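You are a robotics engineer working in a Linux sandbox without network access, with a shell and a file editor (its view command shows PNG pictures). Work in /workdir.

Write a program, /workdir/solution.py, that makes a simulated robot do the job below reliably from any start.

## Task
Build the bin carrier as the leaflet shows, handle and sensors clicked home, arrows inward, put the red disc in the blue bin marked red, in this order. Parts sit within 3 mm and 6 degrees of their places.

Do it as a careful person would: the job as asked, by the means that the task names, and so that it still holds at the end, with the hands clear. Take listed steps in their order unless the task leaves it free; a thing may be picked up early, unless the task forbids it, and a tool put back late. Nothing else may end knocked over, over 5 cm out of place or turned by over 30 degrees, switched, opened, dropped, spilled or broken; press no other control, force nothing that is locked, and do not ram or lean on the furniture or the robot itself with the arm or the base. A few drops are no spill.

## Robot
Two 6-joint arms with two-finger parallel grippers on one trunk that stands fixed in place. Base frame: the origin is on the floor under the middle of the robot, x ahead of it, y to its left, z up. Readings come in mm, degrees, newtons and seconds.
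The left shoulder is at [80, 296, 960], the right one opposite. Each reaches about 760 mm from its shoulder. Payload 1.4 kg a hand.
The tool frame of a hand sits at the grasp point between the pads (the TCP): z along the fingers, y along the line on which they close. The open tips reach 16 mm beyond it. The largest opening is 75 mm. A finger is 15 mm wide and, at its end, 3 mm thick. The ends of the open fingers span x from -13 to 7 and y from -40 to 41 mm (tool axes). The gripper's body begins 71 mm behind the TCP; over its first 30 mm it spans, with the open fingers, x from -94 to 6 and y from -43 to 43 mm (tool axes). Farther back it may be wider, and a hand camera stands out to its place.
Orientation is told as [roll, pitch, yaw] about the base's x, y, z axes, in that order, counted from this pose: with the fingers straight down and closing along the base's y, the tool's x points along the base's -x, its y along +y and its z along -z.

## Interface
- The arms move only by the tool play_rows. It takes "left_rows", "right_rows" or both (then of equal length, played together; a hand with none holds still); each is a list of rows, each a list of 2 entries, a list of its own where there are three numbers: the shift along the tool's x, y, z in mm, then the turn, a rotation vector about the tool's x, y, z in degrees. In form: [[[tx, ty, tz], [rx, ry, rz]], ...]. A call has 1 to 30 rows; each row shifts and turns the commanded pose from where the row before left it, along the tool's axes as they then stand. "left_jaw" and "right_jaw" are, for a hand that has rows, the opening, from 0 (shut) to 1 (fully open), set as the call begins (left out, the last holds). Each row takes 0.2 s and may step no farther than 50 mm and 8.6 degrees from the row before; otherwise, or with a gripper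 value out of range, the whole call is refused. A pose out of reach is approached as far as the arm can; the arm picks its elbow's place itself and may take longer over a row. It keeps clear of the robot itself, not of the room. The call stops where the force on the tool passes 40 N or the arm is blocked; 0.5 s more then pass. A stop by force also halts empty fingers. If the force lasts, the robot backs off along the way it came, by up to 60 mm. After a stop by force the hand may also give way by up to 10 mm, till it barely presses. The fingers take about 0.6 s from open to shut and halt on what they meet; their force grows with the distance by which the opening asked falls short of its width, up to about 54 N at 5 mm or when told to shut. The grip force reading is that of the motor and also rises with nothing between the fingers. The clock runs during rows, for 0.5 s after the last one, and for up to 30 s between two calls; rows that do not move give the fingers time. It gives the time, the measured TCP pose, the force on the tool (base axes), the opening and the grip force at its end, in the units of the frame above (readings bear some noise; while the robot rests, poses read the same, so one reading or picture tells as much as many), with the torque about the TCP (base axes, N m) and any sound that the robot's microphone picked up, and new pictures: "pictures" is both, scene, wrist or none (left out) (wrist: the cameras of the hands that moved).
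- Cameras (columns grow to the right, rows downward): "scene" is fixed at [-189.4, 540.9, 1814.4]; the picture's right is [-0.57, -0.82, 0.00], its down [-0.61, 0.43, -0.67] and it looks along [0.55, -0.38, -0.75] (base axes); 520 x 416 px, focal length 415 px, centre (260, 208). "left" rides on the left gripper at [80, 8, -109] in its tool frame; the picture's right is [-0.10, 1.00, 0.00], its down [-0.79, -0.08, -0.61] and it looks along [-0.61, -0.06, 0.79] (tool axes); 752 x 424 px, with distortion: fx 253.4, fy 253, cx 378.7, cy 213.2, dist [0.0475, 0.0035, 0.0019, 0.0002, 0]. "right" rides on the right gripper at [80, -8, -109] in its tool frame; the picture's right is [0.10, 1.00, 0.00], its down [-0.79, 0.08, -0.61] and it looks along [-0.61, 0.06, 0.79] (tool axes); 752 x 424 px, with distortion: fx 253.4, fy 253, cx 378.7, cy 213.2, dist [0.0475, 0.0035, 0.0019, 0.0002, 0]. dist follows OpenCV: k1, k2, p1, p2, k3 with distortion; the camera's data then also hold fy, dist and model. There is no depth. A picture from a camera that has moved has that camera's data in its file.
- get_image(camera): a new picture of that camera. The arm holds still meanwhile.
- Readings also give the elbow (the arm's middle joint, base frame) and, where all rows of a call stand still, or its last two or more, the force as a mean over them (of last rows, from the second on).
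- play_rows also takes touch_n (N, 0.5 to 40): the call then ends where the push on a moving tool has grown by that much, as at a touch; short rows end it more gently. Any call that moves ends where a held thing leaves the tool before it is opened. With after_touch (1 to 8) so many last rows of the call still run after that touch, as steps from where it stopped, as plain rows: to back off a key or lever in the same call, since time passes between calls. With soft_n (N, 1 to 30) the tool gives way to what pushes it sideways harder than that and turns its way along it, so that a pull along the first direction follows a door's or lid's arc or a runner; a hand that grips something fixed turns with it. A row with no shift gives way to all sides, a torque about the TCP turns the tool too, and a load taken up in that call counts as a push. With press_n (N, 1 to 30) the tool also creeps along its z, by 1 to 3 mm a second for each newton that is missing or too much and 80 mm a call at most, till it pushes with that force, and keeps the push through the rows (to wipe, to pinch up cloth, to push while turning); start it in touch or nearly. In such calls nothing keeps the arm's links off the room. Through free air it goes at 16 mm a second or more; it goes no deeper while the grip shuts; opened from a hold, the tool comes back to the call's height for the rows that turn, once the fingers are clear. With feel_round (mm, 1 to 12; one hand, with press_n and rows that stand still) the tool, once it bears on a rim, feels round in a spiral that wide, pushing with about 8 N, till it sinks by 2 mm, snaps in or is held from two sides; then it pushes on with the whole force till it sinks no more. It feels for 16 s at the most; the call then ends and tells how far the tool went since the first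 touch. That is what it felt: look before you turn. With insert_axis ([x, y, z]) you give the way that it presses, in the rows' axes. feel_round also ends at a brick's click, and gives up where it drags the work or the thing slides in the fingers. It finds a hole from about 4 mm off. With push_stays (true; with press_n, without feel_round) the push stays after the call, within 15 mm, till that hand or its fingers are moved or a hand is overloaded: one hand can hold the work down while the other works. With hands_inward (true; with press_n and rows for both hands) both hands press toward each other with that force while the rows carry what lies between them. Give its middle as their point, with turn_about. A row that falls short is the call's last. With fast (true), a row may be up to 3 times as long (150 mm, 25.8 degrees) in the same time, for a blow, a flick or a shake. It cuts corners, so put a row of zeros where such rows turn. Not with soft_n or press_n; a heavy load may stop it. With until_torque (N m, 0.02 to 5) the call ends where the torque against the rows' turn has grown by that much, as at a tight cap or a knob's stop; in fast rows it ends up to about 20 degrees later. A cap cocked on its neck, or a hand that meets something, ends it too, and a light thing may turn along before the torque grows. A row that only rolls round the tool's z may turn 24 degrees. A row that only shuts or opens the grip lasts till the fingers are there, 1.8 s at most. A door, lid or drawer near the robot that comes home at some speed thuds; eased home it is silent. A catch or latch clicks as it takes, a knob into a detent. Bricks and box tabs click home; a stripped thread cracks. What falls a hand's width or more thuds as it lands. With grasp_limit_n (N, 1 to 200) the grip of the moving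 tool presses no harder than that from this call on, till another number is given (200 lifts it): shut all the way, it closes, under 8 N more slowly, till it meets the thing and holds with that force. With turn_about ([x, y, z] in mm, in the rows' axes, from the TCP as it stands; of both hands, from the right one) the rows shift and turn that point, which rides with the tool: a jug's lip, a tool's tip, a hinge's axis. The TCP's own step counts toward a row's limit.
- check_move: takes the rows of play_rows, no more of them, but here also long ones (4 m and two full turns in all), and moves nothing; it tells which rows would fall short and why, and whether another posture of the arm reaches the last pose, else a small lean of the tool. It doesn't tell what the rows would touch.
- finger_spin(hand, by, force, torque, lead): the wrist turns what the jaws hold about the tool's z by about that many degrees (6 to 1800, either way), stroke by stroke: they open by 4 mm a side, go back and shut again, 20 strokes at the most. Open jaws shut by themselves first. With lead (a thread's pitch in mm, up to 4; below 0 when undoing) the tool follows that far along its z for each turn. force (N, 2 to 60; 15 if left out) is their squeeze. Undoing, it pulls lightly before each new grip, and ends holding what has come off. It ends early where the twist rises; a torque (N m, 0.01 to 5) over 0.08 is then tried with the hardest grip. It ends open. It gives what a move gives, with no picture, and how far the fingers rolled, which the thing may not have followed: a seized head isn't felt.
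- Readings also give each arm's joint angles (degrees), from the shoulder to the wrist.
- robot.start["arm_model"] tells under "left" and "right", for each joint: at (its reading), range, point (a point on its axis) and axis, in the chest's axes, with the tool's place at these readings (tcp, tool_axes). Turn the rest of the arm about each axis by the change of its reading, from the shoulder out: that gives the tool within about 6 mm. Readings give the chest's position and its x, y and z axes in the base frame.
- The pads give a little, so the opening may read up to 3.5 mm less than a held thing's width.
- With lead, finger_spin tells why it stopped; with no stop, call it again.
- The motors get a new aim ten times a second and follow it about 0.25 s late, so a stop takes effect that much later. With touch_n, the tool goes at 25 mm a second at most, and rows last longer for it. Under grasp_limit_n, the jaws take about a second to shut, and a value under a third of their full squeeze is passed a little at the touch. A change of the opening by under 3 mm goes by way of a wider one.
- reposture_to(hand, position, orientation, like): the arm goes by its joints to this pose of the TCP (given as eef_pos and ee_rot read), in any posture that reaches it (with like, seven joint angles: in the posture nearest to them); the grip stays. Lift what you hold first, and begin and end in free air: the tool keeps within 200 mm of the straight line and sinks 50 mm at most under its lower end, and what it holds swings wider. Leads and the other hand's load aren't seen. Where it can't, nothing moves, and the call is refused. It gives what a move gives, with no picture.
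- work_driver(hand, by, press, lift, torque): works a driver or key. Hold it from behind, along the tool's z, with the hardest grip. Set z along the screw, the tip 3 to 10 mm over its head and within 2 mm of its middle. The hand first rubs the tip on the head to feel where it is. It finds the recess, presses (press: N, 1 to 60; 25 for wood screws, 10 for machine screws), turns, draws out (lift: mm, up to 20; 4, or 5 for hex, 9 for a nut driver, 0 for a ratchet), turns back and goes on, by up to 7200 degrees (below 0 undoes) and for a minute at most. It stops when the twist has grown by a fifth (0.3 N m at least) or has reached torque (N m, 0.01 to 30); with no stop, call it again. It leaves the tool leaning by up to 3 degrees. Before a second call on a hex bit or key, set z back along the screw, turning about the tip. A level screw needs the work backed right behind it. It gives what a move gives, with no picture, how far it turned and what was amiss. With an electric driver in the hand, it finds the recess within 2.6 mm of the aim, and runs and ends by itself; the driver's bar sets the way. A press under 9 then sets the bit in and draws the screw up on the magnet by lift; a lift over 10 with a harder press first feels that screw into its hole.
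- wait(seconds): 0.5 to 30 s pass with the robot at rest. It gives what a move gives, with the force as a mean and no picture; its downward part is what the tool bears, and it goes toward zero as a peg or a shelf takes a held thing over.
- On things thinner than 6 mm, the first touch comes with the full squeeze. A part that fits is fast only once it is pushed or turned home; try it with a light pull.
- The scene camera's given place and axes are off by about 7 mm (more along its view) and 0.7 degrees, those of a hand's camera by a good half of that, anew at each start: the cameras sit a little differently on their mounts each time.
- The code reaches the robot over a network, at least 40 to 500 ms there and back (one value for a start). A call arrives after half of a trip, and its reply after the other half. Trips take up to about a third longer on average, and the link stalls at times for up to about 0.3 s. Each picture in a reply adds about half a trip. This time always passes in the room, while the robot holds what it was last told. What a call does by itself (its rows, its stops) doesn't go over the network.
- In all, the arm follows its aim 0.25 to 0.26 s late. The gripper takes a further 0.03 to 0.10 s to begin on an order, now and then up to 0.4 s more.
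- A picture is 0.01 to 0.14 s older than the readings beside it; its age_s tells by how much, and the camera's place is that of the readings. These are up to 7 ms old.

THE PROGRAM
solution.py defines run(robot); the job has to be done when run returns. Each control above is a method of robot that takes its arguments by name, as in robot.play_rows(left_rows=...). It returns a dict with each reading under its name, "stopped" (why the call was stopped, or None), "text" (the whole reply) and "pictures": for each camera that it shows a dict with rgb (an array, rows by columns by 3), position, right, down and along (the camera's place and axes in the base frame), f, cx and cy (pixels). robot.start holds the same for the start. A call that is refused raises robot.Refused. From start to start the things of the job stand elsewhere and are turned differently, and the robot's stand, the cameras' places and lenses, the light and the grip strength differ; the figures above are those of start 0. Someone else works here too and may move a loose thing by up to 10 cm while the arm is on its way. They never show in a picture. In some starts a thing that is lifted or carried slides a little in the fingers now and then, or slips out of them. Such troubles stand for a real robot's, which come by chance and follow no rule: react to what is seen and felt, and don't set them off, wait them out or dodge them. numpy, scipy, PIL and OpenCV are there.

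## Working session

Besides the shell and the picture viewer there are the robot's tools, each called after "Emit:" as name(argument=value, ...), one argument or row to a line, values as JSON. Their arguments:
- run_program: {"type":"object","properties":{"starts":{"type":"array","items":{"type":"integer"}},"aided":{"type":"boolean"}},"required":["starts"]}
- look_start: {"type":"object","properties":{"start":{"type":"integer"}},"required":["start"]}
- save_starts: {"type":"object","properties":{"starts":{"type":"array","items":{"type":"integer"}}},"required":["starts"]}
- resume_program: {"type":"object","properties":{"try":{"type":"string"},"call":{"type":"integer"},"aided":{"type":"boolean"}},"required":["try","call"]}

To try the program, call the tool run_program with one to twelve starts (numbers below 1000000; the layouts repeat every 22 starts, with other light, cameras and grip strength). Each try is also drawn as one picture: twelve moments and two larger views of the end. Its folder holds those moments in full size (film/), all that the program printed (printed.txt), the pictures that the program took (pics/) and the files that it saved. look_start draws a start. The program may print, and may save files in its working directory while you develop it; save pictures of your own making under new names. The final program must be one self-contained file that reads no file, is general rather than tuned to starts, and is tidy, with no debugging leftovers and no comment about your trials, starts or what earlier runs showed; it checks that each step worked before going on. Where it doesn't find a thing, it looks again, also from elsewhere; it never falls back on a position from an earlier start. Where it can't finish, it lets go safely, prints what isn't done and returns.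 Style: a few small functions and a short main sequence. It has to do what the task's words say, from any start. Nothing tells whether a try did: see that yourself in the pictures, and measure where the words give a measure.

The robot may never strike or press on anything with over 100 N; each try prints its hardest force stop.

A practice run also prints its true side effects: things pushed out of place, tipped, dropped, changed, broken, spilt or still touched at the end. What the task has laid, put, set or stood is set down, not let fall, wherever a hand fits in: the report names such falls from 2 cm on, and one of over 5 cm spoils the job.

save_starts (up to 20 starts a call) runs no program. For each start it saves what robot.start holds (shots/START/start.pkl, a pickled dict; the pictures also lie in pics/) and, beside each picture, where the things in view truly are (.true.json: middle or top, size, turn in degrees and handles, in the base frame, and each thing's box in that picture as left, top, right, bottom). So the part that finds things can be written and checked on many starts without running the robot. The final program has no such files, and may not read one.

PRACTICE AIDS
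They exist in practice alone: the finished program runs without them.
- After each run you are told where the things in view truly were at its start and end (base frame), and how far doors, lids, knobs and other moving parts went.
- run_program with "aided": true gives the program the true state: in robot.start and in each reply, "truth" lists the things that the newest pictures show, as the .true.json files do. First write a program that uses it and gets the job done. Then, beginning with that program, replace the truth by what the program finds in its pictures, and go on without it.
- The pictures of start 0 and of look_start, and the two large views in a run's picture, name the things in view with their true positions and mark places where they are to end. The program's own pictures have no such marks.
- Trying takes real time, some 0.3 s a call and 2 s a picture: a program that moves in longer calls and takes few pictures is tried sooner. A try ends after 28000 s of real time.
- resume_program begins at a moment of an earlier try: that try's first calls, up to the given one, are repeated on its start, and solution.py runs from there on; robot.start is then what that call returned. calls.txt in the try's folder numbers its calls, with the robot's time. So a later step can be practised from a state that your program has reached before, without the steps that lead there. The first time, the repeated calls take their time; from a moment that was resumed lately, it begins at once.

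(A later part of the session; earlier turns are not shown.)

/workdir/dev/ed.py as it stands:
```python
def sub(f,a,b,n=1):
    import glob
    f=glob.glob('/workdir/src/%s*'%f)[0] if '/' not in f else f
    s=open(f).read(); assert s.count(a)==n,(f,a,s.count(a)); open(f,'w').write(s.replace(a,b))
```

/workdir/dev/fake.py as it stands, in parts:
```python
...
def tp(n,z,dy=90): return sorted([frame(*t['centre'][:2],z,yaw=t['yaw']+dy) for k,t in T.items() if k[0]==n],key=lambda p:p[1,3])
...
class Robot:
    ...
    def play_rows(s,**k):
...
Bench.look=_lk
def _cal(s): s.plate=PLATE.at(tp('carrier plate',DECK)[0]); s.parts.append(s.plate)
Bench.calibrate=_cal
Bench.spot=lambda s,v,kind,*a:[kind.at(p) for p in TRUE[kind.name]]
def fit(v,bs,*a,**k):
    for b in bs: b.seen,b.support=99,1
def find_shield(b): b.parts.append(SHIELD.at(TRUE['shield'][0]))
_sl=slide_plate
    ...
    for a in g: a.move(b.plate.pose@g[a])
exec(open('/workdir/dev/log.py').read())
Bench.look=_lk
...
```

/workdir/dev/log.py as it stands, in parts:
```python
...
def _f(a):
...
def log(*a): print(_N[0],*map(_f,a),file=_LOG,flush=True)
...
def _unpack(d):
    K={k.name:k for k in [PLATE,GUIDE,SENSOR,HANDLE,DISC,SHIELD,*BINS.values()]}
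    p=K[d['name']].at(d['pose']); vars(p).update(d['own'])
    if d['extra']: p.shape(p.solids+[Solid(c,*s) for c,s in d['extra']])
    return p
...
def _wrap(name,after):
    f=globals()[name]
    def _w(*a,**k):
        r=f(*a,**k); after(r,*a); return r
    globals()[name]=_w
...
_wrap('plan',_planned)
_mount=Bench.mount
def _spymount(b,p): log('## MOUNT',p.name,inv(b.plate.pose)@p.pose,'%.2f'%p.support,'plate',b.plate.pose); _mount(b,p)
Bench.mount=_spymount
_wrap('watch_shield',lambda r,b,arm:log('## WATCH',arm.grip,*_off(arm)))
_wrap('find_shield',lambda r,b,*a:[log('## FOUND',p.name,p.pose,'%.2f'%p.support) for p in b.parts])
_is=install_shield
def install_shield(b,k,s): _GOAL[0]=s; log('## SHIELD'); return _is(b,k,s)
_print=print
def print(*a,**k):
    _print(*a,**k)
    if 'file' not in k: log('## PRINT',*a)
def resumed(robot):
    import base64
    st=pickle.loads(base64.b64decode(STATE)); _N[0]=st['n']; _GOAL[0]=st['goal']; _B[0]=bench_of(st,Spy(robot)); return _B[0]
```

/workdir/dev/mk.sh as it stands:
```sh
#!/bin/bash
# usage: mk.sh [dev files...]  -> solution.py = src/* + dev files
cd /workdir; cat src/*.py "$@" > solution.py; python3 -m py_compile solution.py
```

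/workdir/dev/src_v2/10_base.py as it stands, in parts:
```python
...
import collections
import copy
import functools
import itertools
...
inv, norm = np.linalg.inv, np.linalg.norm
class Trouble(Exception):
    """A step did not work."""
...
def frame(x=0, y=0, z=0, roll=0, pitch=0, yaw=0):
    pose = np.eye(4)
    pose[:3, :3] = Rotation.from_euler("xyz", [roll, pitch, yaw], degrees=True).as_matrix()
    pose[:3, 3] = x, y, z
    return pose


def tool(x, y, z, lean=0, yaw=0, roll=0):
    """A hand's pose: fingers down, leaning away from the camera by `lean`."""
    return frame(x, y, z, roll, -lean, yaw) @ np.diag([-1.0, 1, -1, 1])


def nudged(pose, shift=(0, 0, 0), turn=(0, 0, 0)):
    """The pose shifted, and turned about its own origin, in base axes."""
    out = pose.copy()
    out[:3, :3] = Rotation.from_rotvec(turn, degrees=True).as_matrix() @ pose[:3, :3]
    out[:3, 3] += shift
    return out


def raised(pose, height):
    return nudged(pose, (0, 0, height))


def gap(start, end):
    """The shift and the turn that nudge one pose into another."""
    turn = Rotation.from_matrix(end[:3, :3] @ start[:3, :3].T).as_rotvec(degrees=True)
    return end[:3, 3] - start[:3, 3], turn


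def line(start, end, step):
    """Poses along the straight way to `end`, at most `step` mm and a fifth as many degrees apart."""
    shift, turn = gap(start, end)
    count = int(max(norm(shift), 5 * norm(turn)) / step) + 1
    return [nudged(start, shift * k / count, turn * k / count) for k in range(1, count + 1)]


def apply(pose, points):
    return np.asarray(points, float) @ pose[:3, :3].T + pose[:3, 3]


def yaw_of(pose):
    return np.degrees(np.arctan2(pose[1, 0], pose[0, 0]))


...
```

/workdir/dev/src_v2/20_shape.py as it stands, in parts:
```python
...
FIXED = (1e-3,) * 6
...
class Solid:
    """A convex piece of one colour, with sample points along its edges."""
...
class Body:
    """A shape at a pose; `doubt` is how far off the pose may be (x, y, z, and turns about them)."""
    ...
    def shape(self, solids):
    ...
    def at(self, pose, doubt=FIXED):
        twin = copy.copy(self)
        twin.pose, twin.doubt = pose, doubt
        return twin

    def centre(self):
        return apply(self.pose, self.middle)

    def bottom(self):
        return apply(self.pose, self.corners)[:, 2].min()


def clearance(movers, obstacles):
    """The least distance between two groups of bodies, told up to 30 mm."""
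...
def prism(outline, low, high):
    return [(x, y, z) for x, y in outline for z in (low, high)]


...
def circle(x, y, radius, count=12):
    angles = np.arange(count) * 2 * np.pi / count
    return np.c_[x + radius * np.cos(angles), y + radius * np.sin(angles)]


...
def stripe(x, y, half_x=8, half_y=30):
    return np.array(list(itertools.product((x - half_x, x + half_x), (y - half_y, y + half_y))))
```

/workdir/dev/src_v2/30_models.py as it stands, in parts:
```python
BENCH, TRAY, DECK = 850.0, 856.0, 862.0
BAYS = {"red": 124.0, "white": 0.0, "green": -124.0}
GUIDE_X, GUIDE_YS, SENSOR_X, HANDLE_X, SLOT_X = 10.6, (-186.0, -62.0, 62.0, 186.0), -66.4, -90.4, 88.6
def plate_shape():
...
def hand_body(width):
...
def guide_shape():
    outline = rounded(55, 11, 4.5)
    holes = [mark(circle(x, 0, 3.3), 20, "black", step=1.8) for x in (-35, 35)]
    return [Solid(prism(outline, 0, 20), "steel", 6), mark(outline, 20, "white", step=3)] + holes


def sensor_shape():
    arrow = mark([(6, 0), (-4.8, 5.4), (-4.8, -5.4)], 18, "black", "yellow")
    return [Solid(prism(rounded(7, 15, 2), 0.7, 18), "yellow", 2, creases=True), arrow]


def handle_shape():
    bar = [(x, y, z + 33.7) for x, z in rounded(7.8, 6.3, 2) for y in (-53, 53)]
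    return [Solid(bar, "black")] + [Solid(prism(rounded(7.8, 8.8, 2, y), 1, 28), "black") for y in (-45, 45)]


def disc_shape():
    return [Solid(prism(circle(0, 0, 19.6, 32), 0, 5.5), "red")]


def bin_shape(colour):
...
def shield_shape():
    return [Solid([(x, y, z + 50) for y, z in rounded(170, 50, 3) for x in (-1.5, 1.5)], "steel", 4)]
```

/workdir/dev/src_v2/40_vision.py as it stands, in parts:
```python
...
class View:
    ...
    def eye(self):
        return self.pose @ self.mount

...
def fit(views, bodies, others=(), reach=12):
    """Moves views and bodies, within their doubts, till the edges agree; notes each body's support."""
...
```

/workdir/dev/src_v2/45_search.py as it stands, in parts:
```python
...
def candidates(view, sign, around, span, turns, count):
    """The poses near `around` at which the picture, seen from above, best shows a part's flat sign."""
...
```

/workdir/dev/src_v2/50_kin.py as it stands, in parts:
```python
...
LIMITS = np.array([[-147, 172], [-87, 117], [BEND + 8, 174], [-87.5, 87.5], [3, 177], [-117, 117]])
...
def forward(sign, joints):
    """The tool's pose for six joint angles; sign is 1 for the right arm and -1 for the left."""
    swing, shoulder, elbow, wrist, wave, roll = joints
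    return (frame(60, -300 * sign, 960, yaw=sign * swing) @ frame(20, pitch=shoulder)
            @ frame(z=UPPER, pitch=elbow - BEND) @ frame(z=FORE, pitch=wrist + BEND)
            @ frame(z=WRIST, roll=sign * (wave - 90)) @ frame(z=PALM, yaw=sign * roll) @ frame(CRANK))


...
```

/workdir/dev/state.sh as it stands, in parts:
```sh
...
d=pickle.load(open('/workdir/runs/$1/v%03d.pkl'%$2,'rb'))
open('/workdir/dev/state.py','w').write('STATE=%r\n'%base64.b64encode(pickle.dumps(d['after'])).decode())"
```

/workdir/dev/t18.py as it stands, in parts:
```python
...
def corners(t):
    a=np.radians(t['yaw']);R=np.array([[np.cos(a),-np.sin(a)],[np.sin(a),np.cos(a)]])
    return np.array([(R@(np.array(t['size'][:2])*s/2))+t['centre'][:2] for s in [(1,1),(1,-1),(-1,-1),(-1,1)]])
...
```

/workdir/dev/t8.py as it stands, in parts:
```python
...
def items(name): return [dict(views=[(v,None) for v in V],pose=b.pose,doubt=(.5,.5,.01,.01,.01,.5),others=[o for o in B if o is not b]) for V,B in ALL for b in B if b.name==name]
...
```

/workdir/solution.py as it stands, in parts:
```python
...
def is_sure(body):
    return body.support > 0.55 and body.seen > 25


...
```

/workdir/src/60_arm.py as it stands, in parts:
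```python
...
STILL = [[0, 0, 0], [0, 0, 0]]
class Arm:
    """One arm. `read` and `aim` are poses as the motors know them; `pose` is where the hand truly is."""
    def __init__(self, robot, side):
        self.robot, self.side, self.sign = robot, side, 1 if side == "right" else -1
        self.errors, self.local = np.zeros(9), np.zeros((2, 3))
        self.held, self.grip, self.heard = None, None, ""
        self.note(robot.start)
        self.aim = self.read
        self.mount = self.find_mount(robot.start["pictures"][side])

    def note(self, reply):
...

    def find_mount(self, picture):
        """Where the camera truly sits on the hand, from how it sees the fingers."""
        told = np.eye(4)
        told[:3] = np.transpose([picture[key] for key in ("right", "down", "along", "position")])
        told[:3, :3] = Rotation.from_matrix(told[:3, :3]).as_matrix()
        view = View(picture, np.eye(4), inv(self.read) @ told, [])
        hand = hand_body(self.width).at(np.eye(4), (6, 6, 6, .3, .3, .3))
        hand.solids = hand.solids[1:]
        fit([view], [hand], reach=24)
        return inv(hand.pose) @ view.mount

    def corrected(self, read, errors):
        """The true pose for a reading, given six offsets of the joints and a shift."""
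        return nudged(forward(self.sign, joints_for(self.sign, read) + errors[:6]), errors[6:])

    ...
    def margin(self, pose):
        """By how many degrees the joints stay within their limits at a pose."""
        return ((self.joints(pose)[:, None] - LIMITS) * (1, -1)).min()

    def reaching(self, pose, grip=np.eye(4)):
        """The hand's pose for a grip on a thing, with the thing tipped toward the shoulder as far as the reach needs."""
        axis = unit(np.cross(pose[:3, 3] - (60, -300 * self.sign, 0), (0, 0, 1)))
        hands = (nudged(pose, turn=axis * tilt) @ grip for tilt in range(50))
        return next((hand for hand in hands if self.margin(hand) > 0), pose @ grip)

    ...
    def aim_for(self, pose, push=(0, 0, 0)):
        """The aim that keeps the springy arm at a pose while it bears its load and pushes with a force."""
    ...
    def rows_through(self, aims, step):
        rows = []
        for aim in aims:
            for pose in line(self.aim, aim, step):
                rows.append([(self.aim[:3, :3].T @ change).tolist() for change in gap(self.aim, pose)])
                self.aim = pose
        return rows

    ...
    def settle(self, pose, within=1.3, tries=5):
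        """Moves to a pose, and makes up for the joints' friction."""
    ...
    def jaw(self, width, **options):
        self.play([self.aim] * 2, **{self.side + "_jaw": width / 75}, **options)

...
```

```bash
cd /workdir && cat > src/35_parts.py <<'EOF'


# ---------------------------------------------------------------- the parts and their places

Grip = collections.namedtuple("Grip", "pose width")
Sign = collections.namedtuple("Sign", "colour height patches")


def grips(x, y, z, width, leans, yaws=(0,)):
    return [Grip(frame(yaw=yaw) @ tool(x, y, z, lean), width) for yaw in yaws for lean in leans]


class Part(Body):
    """A thing of the job."""

    sign = None      # the flat patches by which it is spotted from above
    level = TRAY     # the height of what it stands on at first
    twins = (0,)     # the turns about its upright that leave it the same
    grips = ()       # the hand's poses on it, the best first
    opening = 16     # how much wider than the part the fingers open
    hover = 32       # how far above their grip the fingers are clear of it
    weight = 0
    entry = 0        # how far above its seat it meets its pins, slots or guides
    play = 0.9       # how far off it may land there and still go in
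    snaps = False    # whether it has to click home
    slack = 2.2      # how far from its seat it may end
    loose = False    # whether it can still shift on its seat

    def __init__(self, name, solids, **traits):
        super().__init__(name, solids)
        vars(self).update(traits)
        self.base = self.corners[self.corners[:, 2] < 3]

    def offsets(self, pose):
        """How far the corners of the underside are from where they would be at a pose."""
        return apply(self.pose, self.base) - apply(pose, self.base)


PLATE = Part("plate", plate_shape(), level=DECK,
             sign=Sign("green", 0, [(stripe(18.6, BAYS["green"]), 1), (stripe(18.6, BAYS["red"]), -1)]))
GUIDE = Part("guide", guide_shape(), twins=(0, 180), entry=12, grips=grips(-7, 0, 21, 22, (15, 25, 5, 33)),
             sign=Sign("white", 20, [(stripe(0, 0, 55, 11), 1), (circle(35, 0, 3.5), -2), (circle(-35, 0, 3.5), -2)]))
SHIELD = Part("shield", shield_shape(), twins=(0, 180), opening=30, hover=72, weight=2.7, entry=40, play=1.2, slack=2.8,
              grips=grips(70, 0, 62, 3, [-15], [-90]))
SENSOR = Part("sensor", sensor_shape(), entry=6, play=0.5, snaps=True,
              grips=grips(-5, 0, 21, 30, (10, 20, 28), (0, 180)) + grips(-5, 0, 21, 14, (10, 25), (90, -90)),
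              sign=Sign("yellow", 12, [(stripe(0, 0, 10, 16), 1)]))
HANDLE = Part("handle", handle_shape(), twins=(0, 180), entry=9, play=0.6, snaps=True,
              grips=grips(-8, 0, 39, 16, (20, 10, 30), [90]), sign=Sign("black", 34, [(stripe(0, 0, 10, 54), 1)]))
BINS = {colour: Part(colour + " bin", bin_shape(colour), hover=40, weight=1, entry=20, loose=True,
                     grips=grips(-10, 47.5, 70, 10, (20, 30, 10)) + grips(-10, -47.5, 70, 10, (20, 30, 10)),
                     sign=Sign(colour, 51, [(stripe(56, 0), 1)])) for colour in BAYS}
DISC = Part("disc", disc_shape(), level=888, twins=range(0, 360, 45), hover=50, slack=40, loose=True,
            grips=grips(-3.6, 0, 16, 39, [10]), sign=Sign("red", 4, [(circle(0, 0, 20), 1)]))
DISC_POST = Body("post", [Solid(prism(circle(0, 0, 14, 24), -32, 0), "steel")])

BIN_STEPS = [(BINS[colour], frame(GUIDE_X, BAYS[colour])) for colour in ("green", "white", "red")]
STEPS = [*((GUIDE, frame(GUIDE_X, y)) for y in GUIDE_YS[::-1]),
         (SHIELD, frame(SLOT_X, yaw=180)),
         *((SENSOR, frame(SENSOR_X, y)) for y in BAYS.values()),
         (HANDLE, frame(HANDLE_X)),
         *BIN_STEPS,
         (DISC, frame(GUIDE_X, BAYS["red"] + 4.5, 14, pitch=-17, yaw=90))]
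EOF
cat > src/70_bench.py <<'EOF'


# ---------------------------------------------------------------- keeping track of the bench

RESTING, LEVEL = (2, 2, .3, .05, .05, 1.5), (8, 8, 2, .5, .5, 6)
HELD, ASKEW = (1.5, 1.5, 1.5, 3, 3, 3), (4, 4, 4, 5, 5, 5)
SLIDES = list(itertools.product((0, 12, -12, 24, -24, 36, -36), (0, 8, 16)))


class Bench:
    """The two arms, and all things found so far."""

    def __init__(self, robot):
        self.robot, self.parts, self.plate = robot, [], None
        self.arms = self.right, self.left = Arm(robot, "right"), Arm(robot, "left")

    def other(self, arm):
        return self.left if arm is self.right else self.right

    def all(self, kind):
        """The parts of a kind that aren't mounted yet, the nearest to the plate first."""
        parts = [part for part in self.parts if part.name == kind.name]
        return sorted(parts, key=lambda part: norm(part.centre() - self.plate.centre()))

    def resting(self, but=None):
        return [part for part in self.parts if part not in (but, self.right.held, self.left.held)]

    def obstacles(self, arm):
        return self.resting() + self.other(arm).bodies(self.other(arm).pose)

    def mount(self, part):
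        """From now on the part counts as a piece of the plate."""
        place = inv(self.plate.pose) @ part.pose
        self.plate.shape(self.plate.solids + [Solid(apply(place, one.corners), *one.style) for one in part.solids])
        self.parts.remove(part)

    def look(self, arm):
        """Takes a picture, and brings the hand's pose, the things in view and the grip up to date."""
        view, parts = arm.view(), self.resting()
        told, view.doubt = view.pose, (3, 3, 3, 1, 1, 1)
        bodies = self.obstacles(arm) + arm.bodies(view.pose)[1:]
        for reach in (18, 6):
            trials = [copy.copy(part) for part in parts]
            fit([view], trials, [body for body in bodies if body not in parts], reach)
            for part, trial in zip(parts, trials):
                part.seen, part.support = trial.seen, trial.support
                if part.is_sure() and reach == 6:
                    part.pose = trial.pose
            parts = [part for part in parts if part.is_sure()]
        if parts:
            arm.local = np.array(gap(told, view.pose))
        view.pose, view.doubt = arm.pose, FIXED
        if arm.held:
            arm.hold(arm.held, self.seen_grip(arm, view) if arm.held.sign else arm.grip)
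        return view

    def seen_grip(self, arm, view):
        """How the held part sits in the fingers; it may have slid down and turned between the pads."""
        trials = []
        for turn, drop in SLIDES:
            trials.append(arm.held.at(raised(view.pose @ frame(pitch=turn) @ inv(arm.grip), -drop), HELD))
            fit([view], trials[-1:], self.obstacles(arm))
            if trials[0].support > 0.7:
                break
        best = max(trials, key=Body.score)
        arm.held.seen, arm.held.support = best.seen, best.support
        return inv(best.pose) @ view.pose if best.is_sure() else arm.grip

    def room(self, arm, poses):
        """The least distance that the hand and its load keep from everything else along some poses."""
        return min((min(clearance(bodies, self.obstacles(arm)), *(body.bottom() - DECK for body in bodies))
                    for bodies in map(arm.bodies, poses)), default=30)

    def route(self, arm, goal, height, slant):
        """Poses up to a height, across, and down to a goal, and how much room they lack."""
        legs = []
        for pose in (arm.pose, goal):
            top = nudged(pose, np.multiply((-slant, 0, 1), max(height - pose[2, 3], 0)))
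            legs.append([arm.reaching(pose) for pose in line(pose, top, 25)])
        start, end = (np.clip(arm.joints(leg[-1]), *LIMITS.T) for leg in legs)
        across = [nudged(arm.corrected(forward(arm.sign, joints), arm.errors), *arm.local)
                  for joints in np.linspace(start, end, int(np.abs(end - start).max() / 4) + 2)[1:-1]]
        needed = 24 if arm.held and arm.held.weight else 14
        lack = max(needed - self.room(arm, across), 0) + max(7 - self.room(arm, legs[0] + legs[1]), 0)
        return legs[0] + across + legs[1][::-1] + [goal], lack

    def travel(self, arm, goal):
        """Takes the hand to a pose by the lowest way that is clear."""
        best, least = None, np.inf
        for height, slant in itertools.product(np.arange(min(arm.pose[2, 3], goal[2, 3]), 1130, 15), (0, 0.6)):
            way, lack = self.route(arm, goal, height, slant)
            if lack < least - 1:
                best, least = way, lack
            if least <= 1:
                break
        arm.play([arm.aim_for(pose) for pose in best], 40)

    def park(self, arm):
        goal = tool(270, -330 * arm.sign, 1000, 10)
        if norm(gap(arm.pose, goal)[0]) > 30:
            self.travel(arm, goal)
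EOF
cat > src/72_find.py <<'EOF'


# ---------------------------------------------------------------- finding things

VIEWPOINTS = [(0, 0, 0), (10, -80, 0), (10, 80, 0), (-50, 0, 0), (-20, -130, 25), (-20, 130, -25), (60, 0, 0),
              (-100, 0, 0)]


def sight_plate(arm):
    """Looks at the plate from several poses; yields each reading, and the true pose over the plate."""
    for x, y, z, lean, yaw in [(420, 150, 975, 10, 0), (400, 40, 960, 12, 0), (400, 110, 950, 8, -35)]:
        arm.move(tool(x, -arm.sign * y, z, lean, -arm.sign * yaw))
        view = arm.view()
        trials = [PLATE.at(pose, (10, 10, 10, 4, 4, 4))
                  for pose in candidates(view, PLATE.sign, frame(495, -10, DECK), 140, range(-20, 21, 2), 4)]
        for trial, reach in itertools.product(trials, (24, 12)):
            fit([view], [trial], reach=reach)
        plate = max(trials, key=Body.score, default=PLATE)
        if plate.is_sure():
            yield arm, arm.read, inv(plate.pose) @ view.pose
    arm.move(tool(270, -200 * arm.sign, 1000, 10))


def calibrate(bench):
    """Finds the plate, and from it how far each arm truly is from its readings."""
    def misfit(values):
        plate, errors = frame(*values[:2], DECK, yaw=values[2]), dict(zip(bench.arms, values[3:].reshape(2, 9)))
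        gaps = [np.concatenate(gap(arm.corrected(read, errors[arm]), plate @ hand)) / (1, 1, 1, .2, .2, .2)
                for arm, read, hand in sights]
        return np.concatenate(gaps + [error / (.5, .5, .5, 3, 3, 3, 8, 8, 8) for error in errors.values()])

    for needed in (5, 4, 2):
        sights = []
        for arm in bench.arms:
            bench.park(bench.other(arm))
            sights += sight_plate(arm)
        result = least_squares(misfit, np.r_[500, np.zeros(20)])
        if len(sights) >= needed and len({sight[0] for sight in sights}) == 2 and result.cost < 600 / needed:
            bench.right.errors, bench.left.errors = result.x[3:].reshape(2, 9)
            bench.plate = PLATE.at(frame(*result.x[:2], DECK, yaw=result.x[2]), RESTING)
            bench.parts.append(bench.plate)
            return
    raise Trouble("the plate was not found")


def dropped(view, body, level):
    """The body moved along the line of sight till it rests on a level."""
    ray = body.centre() - view.eye()[:3, 3]
    return body.at(nudged(body.pose, ray * (level - body.bottom()) / ray[2]), body.doubt)


def spot(bench, view, kind, around, doubt):
    """The things of a kind that a picture shows near a point and that aren't known yet, the clearest first."""
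    trials, known = [], list(bench.parts)
    turns = range(-90, 90, 6) if kind.radius < 70 else range(-42, 43, 3)
    for pose in candidates(view, kind.sign, frame(*around, kind.level), 240, turns, 8):
        for turn, level in itertools.product({0, 180} - {*kind.twins[1:]}, {kind.level, TRAY}):
            trials.append(dropped(view, kind.at(pose @ frame(yaw=turn), doubt), level))
    for trial, reach in itertools.product(trials, (18, 8)):
        fit([view], [trial], bench.parts, reach)
    for trial in sorted(filter(Body.is_sure, trials), key=Body.score, reverse=True):
        apart = min(norm(trial.centre() - other.centre()) for other in known)
        if trial.centre()[0] < 620 and apart > 10 and clearance([trial], known) > -4:
            known.append(trial)
    return known[len(bench.parts):]


def survey(bench, kinds, around, doubt=LEVEL, first=0):
    """Finds a thing for each of the listed kinds, looking at a place from several sides if need be."""
    (x, y), missing, found = around, list(kinds), []
    arm = bench.right if y < 0 else bench.left
    bench.park(bench.other(arm))
    for dx, dy, yaw in np.roll(VIEWPOINTS, -first, axis=0):
        bench.travel(arm, arm.reaching(tool(x + dx, y + dy, 985 + kinds[0].middle[2], 12, yaw)))
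        view = bench.look(arm)
        for kind in dict.fromkeys(missing):
            for part in spot(bench, view, kind, around, doubt)[:missing.count(kind)]:
                if doubt is LEVEL:
                    part = kind.at(frame(*part.pose[:2, 3], kind.level, yaw=yaw_of(part.pose)), RESTING)
                bench.parts.append(part)
                missing.remove(kind)
        if not missing:
            return
    raise Trouble("not found: " + ", ".join(kind.name for kind in missing))


def find_shield(bench):
    """The shield stands in its holders behind the bins, or else in the plate's slots."""
    bins = [part for kind in BINS.values() for part in bench.all(kind)]
    x, y, _ = np.median([part.centre() for part in bins], axis=0)
    for dx, dy, yaw in VIEWPOINTS[:4]:
        bench.travel(bench.left, tool(x + dx, y + dy, 1030, 20, yaw))
        view = bench.look(bench.left)
        poses = [part.pose @ frame(117, aside) for part in bins for aside in (-137, 0, 137)]
        trials = [SHIELD.at(pose, (4, 6, .3, .1, .1, 1)) for pose in poses + [bench.plate.pose @ dict(STEPS)[SHIELD]]]
        for trial, reach in itertools.product(trials, (8, 4)):
            fit([view], [trial], bench.parts, reach)
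        shield = max(trials, key=Body.score)
        if shield.support > 0.4:
            bench.parts.append(shield.at(shield.pose, RESTING))
            return
    raise Trouble("not found: shield")


def find_again(bench, part, attempt=0):
    """Looks for a part that has been moved, or has fallen, near where it last was."""
    bench.parts = [other for other in bench.parts if other is not part]
    around = np.clip(part.centre()[:2], (330, -600), (480, 600))
    if part is bench.plate:
        survey(bench, [part], around, LEVEL, attempt)
        bench.plate = bench.parts[-1]
    elif part.sign:
        survey(bench, [part], around, ASKEW, attempt)
    else:
        find_shield(bench)


def take_stock(bench):
    """Raises the hands, and finds the plate and all parts."""
    for arm in bench.arms:
        arm.move(tool(arm.pose[0, 3] - 25, arm.pose[1, 3], 1000, 8))
        arm.jaw(0)
    calibrate(bench)
    survey(bench, [GUIDE] * 4 + [SENSOR] * 3 + [DISC, HANDLE], (410, -470))
    bench.parts.append(DISC_POST.at(bench.all(DISC)[0].pose, RESTING))
    survey(bench, [BINS[colour] for colour in ("red", "green", "white")], (420, 430))
    find_shield(bench)
EOF
rm src/75_plate.py; cat > src/80_work.py <<'EOF'


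# ---------------------------------------------------------------- choosing grips

Move = collections.namedtuple("Move", "ease arm part grip source place")


def ease(bench, arm, part, grip, pose):
    """How well a hand gets at a part at a pose (below 0: not at all), and that pose turned to suit the hand."""
    best = -np.inf, pose
    for twin in sorted((pose @ frame(yaw=turn) for turn in part.twins), key=lambda twin: -twin[0, 0]):
        hand = twin @ grip.pose
        score = min(arm.margin(hand), arm.margin(raised(hand, 30)), 12) / 4
        if score > best[0]:
            score = min(score, clearance([hand_body(grip.width + 12).at(hand)], bench.resting(but=part)))
            best = max(best, (score, twin), key=lambda option: option[0])
    return best


def best_move(bench, part, source, place):
    """The easiest way to take a part from a pose to a place of the plate in one grip."""
    moves, goal = [], bench.plate.pose @ place
    for arm, grip in itertools.product(bench.arms, part.grips):
        (there, start), (here, end) = (ease(bench, arm, part, grip, pose) for pose in (source, goal))
        moves.append(Move(min(there, here), arm, part, grip, start, inv(bench.plate.pose) @ end))
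    return max(moves, key=lambda move: move.ease)


def plan(bench, kind, seat):
    """The next move toward a seat: straight there, or else to a free spot of the plate for a new grip."""
    parts = bench.all(kind)
    part = parts[0]
    if kind is SHIELD:
        return Move(0, bench.left, part, part.grips[0], part.pose, seat)
    on_plate = clearance([part], [bench.plate]) < 20 or abs(part.centre()[1]) < 210
    best = max((best_move(bench, one, one.pose, seat) for one in parts[:1 if on_plate else None]),
               key=lambda move: move.ease)
    for yaw, y in itertools.product((0, 45, -45, 90, -90), (0, -124, 124)):
        spot = frame(GUIDE_X, y, yaw=yaw)
        if best.ease < 1 and clearance([part.at(bench.plate.pose @ spot)], bench.resting(but=part)) > 5:
            first = best_move(bench, part, part.pose, spot)
            second = best_move(bench, part, bench.plate.pose @ spot, seat)
            best = max(best, first._replace(ease=min(first.ease, second.ease) - 1), key=lambda move: move.ease)
    if best.ease < -3:
        raise Trouble("no way to get at the " + kind.name)
    return best


# ---------------------------------------------------------------- taking and letting go

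def pinch(bench, arm, part, grip):
    """Looks at a part from just above, and closes the fingers on it."""
    arm.jaw(grip.width + part.opening)
    bench.travel(arm, arm.reaching(raised(part.pose @ grip.pose, part.hover)))
    bench.look(arm)
    if part.sign and part.doubt is RESTING and not part.is_sure():
        raise Trouble(f"the {part.name} is not where it was")
    arm.settle(arm.reaching(raised(part.pose @ grip.pose, part.hover - 10)), 2.5)
    arm.settle(arm.reaching(part.pose @ grip.pose))
    arm.jaw(0)
    if abs(arm.width - grip.width) > 3 or arm.is_empty():
        raise Trouble(f"the fingers missed the {part.name}")


def pick(bench, arm, part, grip):
    """Grips a part, lifts it and looks how it sits in the fingers."""
    pinch(bench, arm, part, grip)
    bench.look(arm)
    arm.hold(part, inv(part.pose) @ arm.pose)
    arm.taken = arm.pose
    if part.name == SHIELD.name:
        lift_shield(bench, arm)
    else:
        arm.move(raised(arm.pose, 25), 15)
        bench.look(arm)


def release(arm):
    """Eases off, opens the fingers and lifts them clear."""
    hover, arm.held = (arm.held or Part).hover, None
    arm.move(arm.pose)
    arm.jaw(min(arm.width + 12, 75))
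    arm.move(arm.reaching(raised(arm.pose, hover)), 15)


def free_hands(bench):
    """Sets whatever is held down where it was taken from, and lets go."""
    for arm in bench.arms:
        if arm.held and not arm.is_empty():
            bench.travel(arm, arm.reaching(raised(arm.taken, 50)))
            arm.move(arm.taken, 8)
        if arm.held or arm.pose[2, 3] < DECK + 100:
            release(arm)


# ---------------------------------------------------------------- seating parts

def dab(arm, goal, sunk=-np.inf):
    """Sets the held part down lightly, again and again, till it lands right on a pose or sinks below it."""
    part, aim = arm.held, raised(goal, -5)
    for count in range(7):
        arm.play([arm.aim_for(raised(aim, 11) @ arm.grip)] * 2 + [arm.aim_for(aim @ arm.grip, (0, 0, -1))], 6)
        misses = part.offsets(goal)
        if misses[:, 2].max() < sunk or norm(misses[:, :2], axis=1).max() < part.play * (1 + count / 6):
            break
        aim = nudged(aim, -0.7 * misses.mean(0) * (1, 1, 0), 0.7 * gap(part.pose, goal)[1])
    return aim


def engage(arm, goal):
    """Lands the held part on its pins or guides at a pose, and presses; tells whether it went in."""
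    part, aim = arm.held, dab(arm, goal, -3)
    for force in (15, 25) if part.snaps else [3]:
        arm.move(aim @ arm.grip, 8, (0, 0, -force))
        if "snap" in arm.heard:
            return True
    return not part.snaps and part.offsets(goal)[:, 2].max() < -3.5


def lower(bench, arm, seat):
    """Lets the engaged part down on its seat; tells whether it got there."""
    part = arm.held
    if part.entry > 15:
        arm.settle(raised(bench.plate.pose @ seat, part.entry - 12) @ arm.grip)
        bench.look(arm)
    goal = bench.plate.pose @ seat
    aim = dab(arm, goal)
    if part.offsets(goal)[:, 2].max() > 2:
        arm.move(aim @ arm.grip, 8, (0, 0, -6))
    return part.offsets(goal)[:, 2].mean() < 3


def insert(bench, arm, seat, look):
    """Brings the held part home on its seat, trying a little to each side if it doesn't go in."""
    part, arm.heard = arm.held, ""
    bench.travel(arm, arm.reaching(raised(bench.plate.pose @ seat, part.entry + 15), arm.grip))
    for dx, dy in [(0, 0), (0, 0), (0, 1), (0, -1), (1, 0), (-1, 0), (1, 2), (-1, -2), (-1, 2), (1, -2), (2, 0), (-2, 0)]:
        arm.move(raised(bench.plate.pose @ seat, part.entry + 8) @ arm.grip, 15)
        look(arm)
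        goal, step = bench.plate.pose @ seat, 0.5 + 0.8 * part.play
        if part.snaps and part.offsets(goal)[:, 2].max() < 2:
            return
        if engage(arm, nudged(goal, (dx * step, dy * step, part.entry))) and (part.snaps or lower(bench, arm, seat)):
            return
    raise Trouble(f"the {part.name} does not go in")


def lay(bench, arm, place):
    """Sets the held part down where nothing has to fit."""
    bench.travel(arm, raised(bench.plate.pose @ place, arm.held.hover) @ arm.grip)
    bench.look(arm)
    for height, within in [(arm.held.hover / 2, 2.5), (0, 1.8)]:
        arm.settle(raised(bench.plate.pose @ place, height) @ arm.grip, within)


# ---------------------------------------------------------------- the shield

def squared(grip):
    """A grip on the shield as the pads force it: flat between them."""
    lean = np.degrees(np.arctan2(-grip[1, 2], -grip[2, 2]))
    return tool(0, grip[1, 3], grip[2, 3], lean, -90)


def lift_shield(bench, arm):
    """Draws the shield straight up out of its holders, first easing their tray within reach."""
    stand = arm.held.pose
    arm.hold(arm.held, squared(arm.grip))
    ways = (way for way in range(35) if arm.margin(nudged(stand, (-way, 0, 14), (0, -1.5, 0)) @ arm.grip) > 0)
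    way = next(ways, 35)
    for kind in BINS.values():
        for part in bench.all(kind):
            part.pose = nudged(part.pose, (-way, 0, 0))
    for height, tries in [(0, 6), (0, 2), (8, 2), (16, 2), (24, 2), (32, 2), (45, 2), (100, 2)]:
        arm.settle(arm.reaching(nudged(stand, (-way, 0, height)), arm.grip), 3, tries)
        bench.look(arm)
    if stand[0, 0] > 0:
        bench.travel(arm, arm.reaching(frame(430, 330, 965), arm.grip))


def watch_shield(bench, arm):
    """The holding hand sees the shield edge on, so the other hand looks how it sits in the fingers."""
    shield, watcher, trials = arm.held, bench.other(arm), []
    watcher.jaw(0)
    bench.travel(watcher, bench.plate.pose @ tool(-20, -120, 170, 45, 25))
    bench.look(arm)
    view = bench.look(watcher)
    for turn, drop in SLIDES:
        for aside in (0, -8, 8, -16, 16):
            pose = nudged(arm.pose @ frame(pitch=turn / 2) @ inv(arm.grip), (0, aside, -drop))
            trials.append(shield.at(pose, (2, 6, 6, 3, .5, .3)))
            fit([view], trials[-1:], bench.resting() + arm.bodies(arm.pose)[:1])
        best = max(trials, key=Body.score)
        if best.support > 0.7:
            break
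    if best.support > 0.4:
        arm.hold(shield, squared(inv(best.pose) @ arm.pose))


# ---------------------------------------------------------------- the plate

def slide_plate(bench, holds, goal):
    """Slides the plate to a pose with both hands; `holds` are their poses on it."""
    plate, force = bench.plate, 6.0
    for _ in range(40):
        spots = np.array([[hold[:2, 3], arm.pose[:2, 3]] for arm, hold in holds.items()])
        (own, true), middle = spots[1] - spots[0], spots.mean(0)
        yaw = np.degrees(np.arctan2(*true[::-1]) - np.arctan2(*own[::-1]))
        before, plate.pose = plate.pose, frame(*middle[1], DECK, yaw=yaw) @ frame(*-middle[0])
        ways = {arm: gap(plate.pose @ hold, goal @ hold)[0] for arm, hold in holds.items()}
        longest = max(map(norm, ways.values()))
        if longest < 6:
            return
        force = np.clip(force + 0.12 * (10 - norm(gap(before, plate.pose)[0])), 3, 18)
        ahead = line(plate.pose, goal, 20)[0]
        play_together({arm: arm.aim_for(ahead @ hold, force * ways[arm] / longest) for arm, hold in holds.items()})


def draw_plate(bench):
    """Draws the plate near by two of its pins, so that both arms reach all over it."""
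    holds = {arm: tool(GUIDE_X - 39, -186 * arm.sign, 20, 18) for arm in bench.arms}
    for attempt in range(4):
        try:
            for arm, hold in holds.items():
                pinch(bench, arm, bench.plate, Grip(hold, 6))
            slide_plate(bench, holds, frame(388, np.clip(bench.plate.pose[1, 3], -20, -8), DECK))
            for arm in bench.arms:
                release(arm)
                bench.look(arm)
            if bench.plate.is_sure() and bench.plate.pose[0, 3] < 408:
                return
        except Trouble as trouble:
            print("Trying again:", trouble)
        free_hands(bench)
        find_again(bench, bench.plate, attempt)
    raise Trouble("the plate could not be drawn near")


# ---------------------------------------------------------------- the job

def carry(bench, move, seat):
    """Takes a part to its seat, or to a spot on the way there, and lets go."""
    _, arm, part, grip, part.pose, place = move
    bench.park(bench.other(arm))
    pick(bench, arm, part, grip)
    if part.entry and np.allclose(place[:3, 3], seat[:3, 3], atol=1):
        insert(bench, arm, place, bench.look if part.sign else functools.partial(watch_shield, bench))
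    else:
        lay(bench, arm, place)
    release(arm)
    part.pose, part.doubt = bench.plate.pose @ place, RESTING


def is_home(bench, kind, seat):
    """Looks whether a part of a kind sits on a seat."""
    goal, part = bench.plate.pose @ seat, bench.all(kind)[0]
    if norm(gap(part.pose, goal)[0]) > 50:
        return False
    overlook = bench.plate.pose @ tool(min(seat[0, 3], GUIDE_X), seat[1, 3], 115, 10)
    arm = min(bench.arms, key=lambda arm: norm(gap(arm.pose, goal)[0]))
    bench.park(bench.other(arm))
    bench.travel(arm, arm.reaching(overlook))
    bench.look(arm)
    if not part.is_sure():
        find_again(bench, part)
    part = bench.all(kind)[0]
    twins = (bench.plate.pose @ seat @ frame(yaw=turn) for turn in kind.twins)
    return any(norm(gap(part.pose, twin)[0]) < kind.slack and norm(gap(part.pose, twin)[1]) < 2 * kind.slack
               for twin in twins)


def install(bench, kind, seat):
    """Carries a part of a kind to a seat till it is seen to sit there."""
    for attempt in range(10):
        if is_home(bench, kind, seat):
            return kind.loose or bench.mount(bench.all(kind)[0])
        move = plan(bench, kind, seat)
        try:
            carry(bench, move, seat)
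        except Trouble as trouble:
            print("Trying again:", trouble)
            free_hands(bench)
            find_again(bench, move.part, attempt)
    raise Trouble(f"the {kind.name} could not be put in its place")


def run(robot):
    bench, steps = Bench(robot), STEPS + BIN_STEPS
    try:
        take_stock(bench)
        draw_plate(bench)
        while steps:
            install(bench, *steps[0])
            steps.pop(0)
    except (Trouble, robot.Refused) as trouble:
        print(f"Stopped: {trouble}. Not done:", ", ".join(kind.name for kind, _ in steps))
    with contextlib.suppress(Trouble, robot.Refused):
        free_hands(bench)
        for arm in bench.arms:
            bench.park(arm)
EOF
cat > /tmp/e.py <<'EOF'
import sys; sys.path.insert(0,'/workdir/dev')
from ed import sub
sub('10','import copy\n','import contextlib\nimport copy\n')
sub('20','''    def bottom(self):''','''    def is_sure(self):
        """Whether the last fit found enough of the edges."""
        return self.support > 0.55 and self.seen > 25

    def score(self):
        return self.seen * self.support

    def bottom(self):''')
sub('72','(x, y), missing, found = around, list(kinds), []','(x, y), missing = around, list(kinds)')
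sub('60','self.held, self.grip, self.heard = None, None, ""','self.held, self.grip, self.taken, self.heard = None, None, None, ""')
sub('60','''    def find_mount(self''','''    def is_empty(self):
        return self.width < 1.5

    def find_mount(self''')
s=open('/workdir/src/60_arm.py').read().rstrip('\n')+'''


def play_together(aims):
    """Moves both arms to their aims at the same time."""
    rows = {arm.side + "_rows": arm.rows_through([aim], 12) for arm, aim in aims.items()}
    count = max(map(len, rows.values()))
    reply = next(iter(aims)).robot.play_rows(**{key: some + [STILL] * (count - len(some)) for key, some in rows.items()})
    for arm in aims:
        arm.note(reply)
    if reply["stopped"]:
        raise Trouble(reply["stopped"])
'''
open('/workdir/src/60_arm.py','w').write(s)
L='/workdir/dev/log.py'
sub(L,'''_is=install_shield
def install_shield(b,k,s): _GOAL[0]=s; log('## SHIELD'); return _is(b,k,s)
''','''def _homed(r,b,k,s):
    p=b.all(k)[0]; d=inv(b.plate.pose)@p.pose
    if norm(d[:3,3]-s[:3,3])<50: log('## HOME',r,p.name,d[:3,3]-s[:3,3],d,'%.2f/%d'%(p.support,p.seen))
_wrap('is_home',_homed)
_wrap('find_again',lambda r,b,*a:log('## REFOUND',b.parts[-1],b.parts[-1].pose,'%.2f/%d'%(b.parts[-1].support,b.parts[-1].seen)))
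_wrap('least_squares',lambda r,*a:log('## CAL',r.cost,len(r.fun),r.x))
''')
sub(L,'''_mount=Bench.mount
def _spymount(b,p): log('## MOUNT',p.name,inv(b.plate.pose)@p.pose,'%.2f'%p.support,'plate',b.plate.pose); _mount(b,p)
Bench.mount=_spymount
''','')
sub(L,"DISC,SHIELD,*BINS","DISC,DISC_POST,SHIELD,*BINS")
sub(L,"vars(p).update(d['own'])\n","vars(p).update(d['own']); p.doubt=RESTING if p.doubt==RESTING else p.doubt\n")
EOF
python3 /tmp/e.py; dev/state.sh 013_start1 265; cat > dev/x.py <<'EOF'

def run(robot):
    bench=resumed(robot); arm=bench.right; part=arm.held
    seat=frame(SENSOR_X,124); rng=np.random.default_rng(0)
    for name,up,still,step,gain in [('A',11,1,6,.7),('B',11,2,2,.7),('C',8,1,1,.7),('D',11,3,3,.7)]:
      for rep in range(2):
        arm.move(nudged(bench.plate.pose@seat,(*rng.normal(0,4,2),15))@arm.grip)
        goal=raised(bench.plate.pose@seat,6); aim=raised(goal,-5); out=[]
        for count in range(6):
            top=arm.aim_for(raised(aim,up)@arm.grip)
            arm.play([top]*(1+still)+line(top,arm.aim_for(aim@arm.grip,(0,0,-1)),step),6)
            m=part.offsets(goal); out.append(m.mean(0))
            aim=nudged(aim,-gain*m.mean(0)*(1,1,0),gain*gap(part.pose,goal)[1])
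        _print(name,_f(out))
EOF
dev/mk.sh dev/log.py dev/state.py dev/x.py
```

```text
(no output)
```

Emit:
resume_program(
  try="013_start1",
  call=265,
)

```text
start 1: the program ran to its end; ended at 568 s after 56 calls; force stops 0; side effects: bc sensor0 is still touched; picture: runs/015_start1/film.png
truly, at the start (base frame, mm): carrier plate middle [531.0, -15.0, 876.0], turned -86.0 degrees; bin guide middle [411.0, -286.0, 866.0], turned -95.0 degrees; bin guide middle [407.0, -338.0, 866.0], turned -95.0 degrees; bin guide middle [403.0, -390.0, 866.0], turned -95.0 degrees; bin guide middle [399.0, -442.0, 866.0], turned -95.0 degrees; splash shield middle [569.0, 417.0, 906.0], turned -92.0 degrees; carrier bin middle [456.0, 558.0, 895.0], turned -92.0 degrees; carrier bin middle [451.0, 421.0, 895.0], turned -92.0 degrees; carrier bin middle [447.0, 284.0, 895.0], turned -92.0 degrees; bin sensor middle [348.0, -495.0, 865.0], turned -95.0 degrees; bin sensor middle [394.0, -499.0, 865.0], turned -95.0 degrees; bin sensor middle [440.0, -502.0, 865.0], turned -95.0 degrees; pull handle middle [385.0, -618.0, 876.0], turned -5.0 degrees; red disc middle [389.0, -563.0, 890.0], turned 85.0 degrees; blue bin marked red top [464.0, 558.0, 859.0], turned -92.0 degrees; guide parts tray middle [398.0, -451.0, 869.0], turned -95.0 degrees
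truly, at the end (base frame, mm): carrier plate middle [406.0, -15.0, 876.0], turned -90.0 degrees; bin guide middle [415.0, 171.0, 872.0], turned -89.0 degrees; bin guide middle [416.0, 47.0, 872.0], turned -89.0 degrees; bin guide middle [416.0, -78.0, 872.0], turned -89.0 degrees; bin guide middle [418.0, -201.0, 872.0], turned -89.0 degrees; splash shield middle [494.0, -15.0, 912.0], turned 90.0 degrees; carrier bin middle [461.0, 557.0, 895.0], turned -92.0 degrees; carrier bin middle [457.0, 420.0, 895.0], turned -92.0 degrees; carrier bin middle [453.0, 283.0, 895.0], turned -92.0 degrees; bin sensor middle [337.0, 106.0, 878.0], turned -89.0 degrees; pull handle middle [385.0, -618.0, 876.0], turned -5.0 degrees; red disc middle [389.0, -563.0, 890.0], turned 85.0 degrees; blue bin marked red top [469.0, 557.0, 859.0], turned -92.0 degrees; bin kit tray middle [488.0, 419.0, 866.0], turned -92.0 degrees; second cupboard door middle [309.0, 59.0, 470.0], turned to 0.0 degrees (shut 0.0, open 110.0)
truly, parts that move: second cupboard door turns from 0 (shut) to 110 (open) degrees: 0 at the start, 0 to 0 on the way, 0 at the end
A [[-0.1 -4.6 0.3] [0.3 -0.9 0.2] [0.3 1.4 -0.8] [-0.4 1.6 -0.6] [-0.4 1.3 -1.0] [1.1 0.7 -0.3]]
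A [[0.2 -2.2 -0.2] [-1.3 -0.2 0.2] [-0.2 -0.4 0.5] [-0.0 1.4 -0.1] [-0.0 -2.0 0.6] [0.8 0.9 -0.4]]
B [[-1.5 -2.1 -0.0] [0.6 0.4 -0.8] [-1.1 -2.1 0.3] [0.8 0.7 -0.4] [0.6 0.6 -0.9] [-0.6 -1.4 0.3]]
B [[1.4 -4.4 0.4] [-1.1 -1.1 0.3] [-0.6 1.7 -0.6] [-0.9 -2.0 0.1] [0.4 0.9 -1.4] [-0.3 1.2 -1.5]]
C [[-1.4 -1.7 -0.0] [0.6 0.3 -1.3] [0.8 0.3 -1.0] [0.4 0.5 -0.5] [0.9 0.3 -0.7] [-0.3 -2.0 -0.1]]
C [[1.8 -2.3 0.5] [0.5 -1.4 0.2] [1.5 -0.6 0.3] [0.5 -0.7 0.4] [1.0 0.6 0.3] [0.3 -0.3 0.5]]
D [[1.8 -2.7 0.3] [1.3 -1.7 0.7] [0.1 -1.1 0.3] [0.5 -0.4 0.4] [-0.1 -0.9 0.1] [-0.2 1.6 -0.3]]
D [[2.1 -3.8 -0.1] [1.5 -1.3 0.5] [-0.2 -0.8 0.5] [0.0 -0.9 0.5] [0.0 1.4 -0.4] [-1.7 -0.2 0.5]]
```

```bash
cd /workdir && cat > /tmp/e.py <<'EOF'
import sys; sys.path.insert(0,'/workdir/dev')
from ed import sub
sub('80','''    for count in range(7):
        arm.play([arm.aim_for(raised(aim, 11) @ arm.grip)] * 2 + [arm.aim_for(aim @ arm.grip, (0, 0, -1))], 6)
''','''    for count, gain in enumerate((.7, .6, .5, .4, .4, .4, .4, 0)):
        arm.play([arm.aim_for(raised(aim, 9) @ arm.grip), arm.aim_for(aim @ arm.grip, (0, 0, -1))], 4)
''')
sub('80','-0.7 * misses.mean(0) * (1, 1, 0), 0.7 * gap','-gain * misses.mean(0) * (1, 1, 0), gain * gap')
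sub('80','''    on_plate = clearance([part], [bench.plate]) < 20 or abs(part.centre()[1]) < 210
''','''    on_plate = abs(part.centre()[1] - bench.plate.centre()[1]) < 210
''')
F='/workdir/dev/fake.py'
sub(F,'''def _cal(s): s.plate=PLATE.at(tp('carrier plate',DECK)[0]); s.parts.append(s.plate)
Bench.calibrate=_cal
Bench.spot=lambda s,v,kind,*a:''','''def calibrate(s): s.plate=PLATE.at(tp('carrier plate',DECK)[0]); s.parts.append(s.plate)
spot=lambda s,v,kind,*a:''')
sub(F,"bs: b.seen,b.support=99,1\n","bs: b.seen,b.support=99,1\n")
EOF
python3 /tmp/e.py; python3 dev/fake.py 1; grep '##' /tmp/fake/log.txt | grep -v 'FOUND\|PLAN' | cut -c1-120 | tail -22; dev/mk.sh dev/log.py
cat > dev/S.sh <<'EOF'
#!/bin/bash
# summary of a run batch
for d in /workdir/runs/$(printf %03d $1)_start${2:-*}; do echo "== $(basename $d)"; python3 - $d <<'PY'
import sys,re
out=[];last=0
for l in open(sys.argv[1]+'/log.txt'):
    n=int(l.split()[0]) if l[0].isdigit() else last
    l=l.replace('-0.0','0').replace('.0 ',' ').strip()
    if '## HOME' in l:
        m=re.search(r'HOME (\w+) (\w+).*?(\[.*?\]).*> (\S+)',l); out.append('%s%s+%d%s%s'%('' if m[1]=='True' else 'NOT ',m[2][:3],n-last,m[3],m[4][1:4])); last=n
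    elif '## CAL' in l: out.append(' '.join(l.split()[2:5]))
    elif '## PRINT' in l or '## REFOUND' in l or ('!!' in l and "['heard: snap']" not in l): out.append('\n   '+l[:130]+'\n  ')
print('  ',' '.join(out).replace('\n   \n','\n'))
PY
done
EOF
chmod +x dev/S.sh
```

```text
time 461.5999999999901 calls 265 cpu 14.619883445
56 ## HOME True guide [0.0 0.0 0.0] <10.6 186.0 0.0 0.0 0.0 0.0> 1.00/99
73 ## HOME True guide [0.0 0.0 0.0] <10.6 62.0 0.0 0.0 0.0 0.0> 1.00/99
89 ## HOME True guide [0.0 0.0 0.0] <10.6 -62.0 0.0 0.0 0.0 0.0> 1.00/99
105 ## HOME True guide [0.0 0.0 0.0] <10.6 -186.0 0.0 0.0 0.0 0.0> 1.00/99
125 ## WATCH <0.0 -70.0 62.0 0.0 15.3 -90.0> off [-0.7 0.6 47.5 0.1 0.1 -0.0]
135 ## HOME True shield [0.0 0.0 0.0] <88.6 0.0 0.0 0.0 0.0 180.0> 1.00/99
151 ## HOME True sensor [0.0 0.0 0.0] <-66.4 124.0 0.0 0.0 0.0 0.0> 1.00/99
165 ## HOME True sensor [0.0 0.0 0.0] <-66.4 0.0 0.0 0.0 0.0 0.0> 1.00/99
179 ## HOME True sensor [0.0 0.0 0.0] <-66.4 -124.0 0.0 0.0 0.0 0.0> 1.00/99
194 ## HOME True handle [0.0 0.0 0.0] <-90.4 0.0 0.0 0.0 0.0 0.0> 1.00/99
213 ## HOME True green bin [0.0 0.0 0.0] <10.6 -124.0 0.0 0.0 0.0 0.0> 1.00/99
230 ## HOME True white bin [0.0 0.0 0.0] <10.6 0.0 0.0 0.0 0.0 0.0> 1.00/99
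247 ## HOME True red bin [0.0 0.0 0.0] <10.6 124.0 0.0 0.0 0.0 0.0> 1.00/99
261 ## HOME True disc [0.0 0.0 0.0] <10.6 128.5 14.0 0.0 -17.0 90.0> 1.00/99
262 ## HOME True green bin [0.0 0.0 0.0] <10.6 -124.0 0.0 0.0 0.0 0.0> 1.00/99
263 ## HOME True white bin [0.0 0.0 0.0] <10.6 0.0 0.0 0.0 0.0 0.0> 1.00/99
264 ## HOME True red bin [0.0 0.0 0.0] <10.6 124.0 0.0 0.0 0.0 0.0> 1.00/99
```

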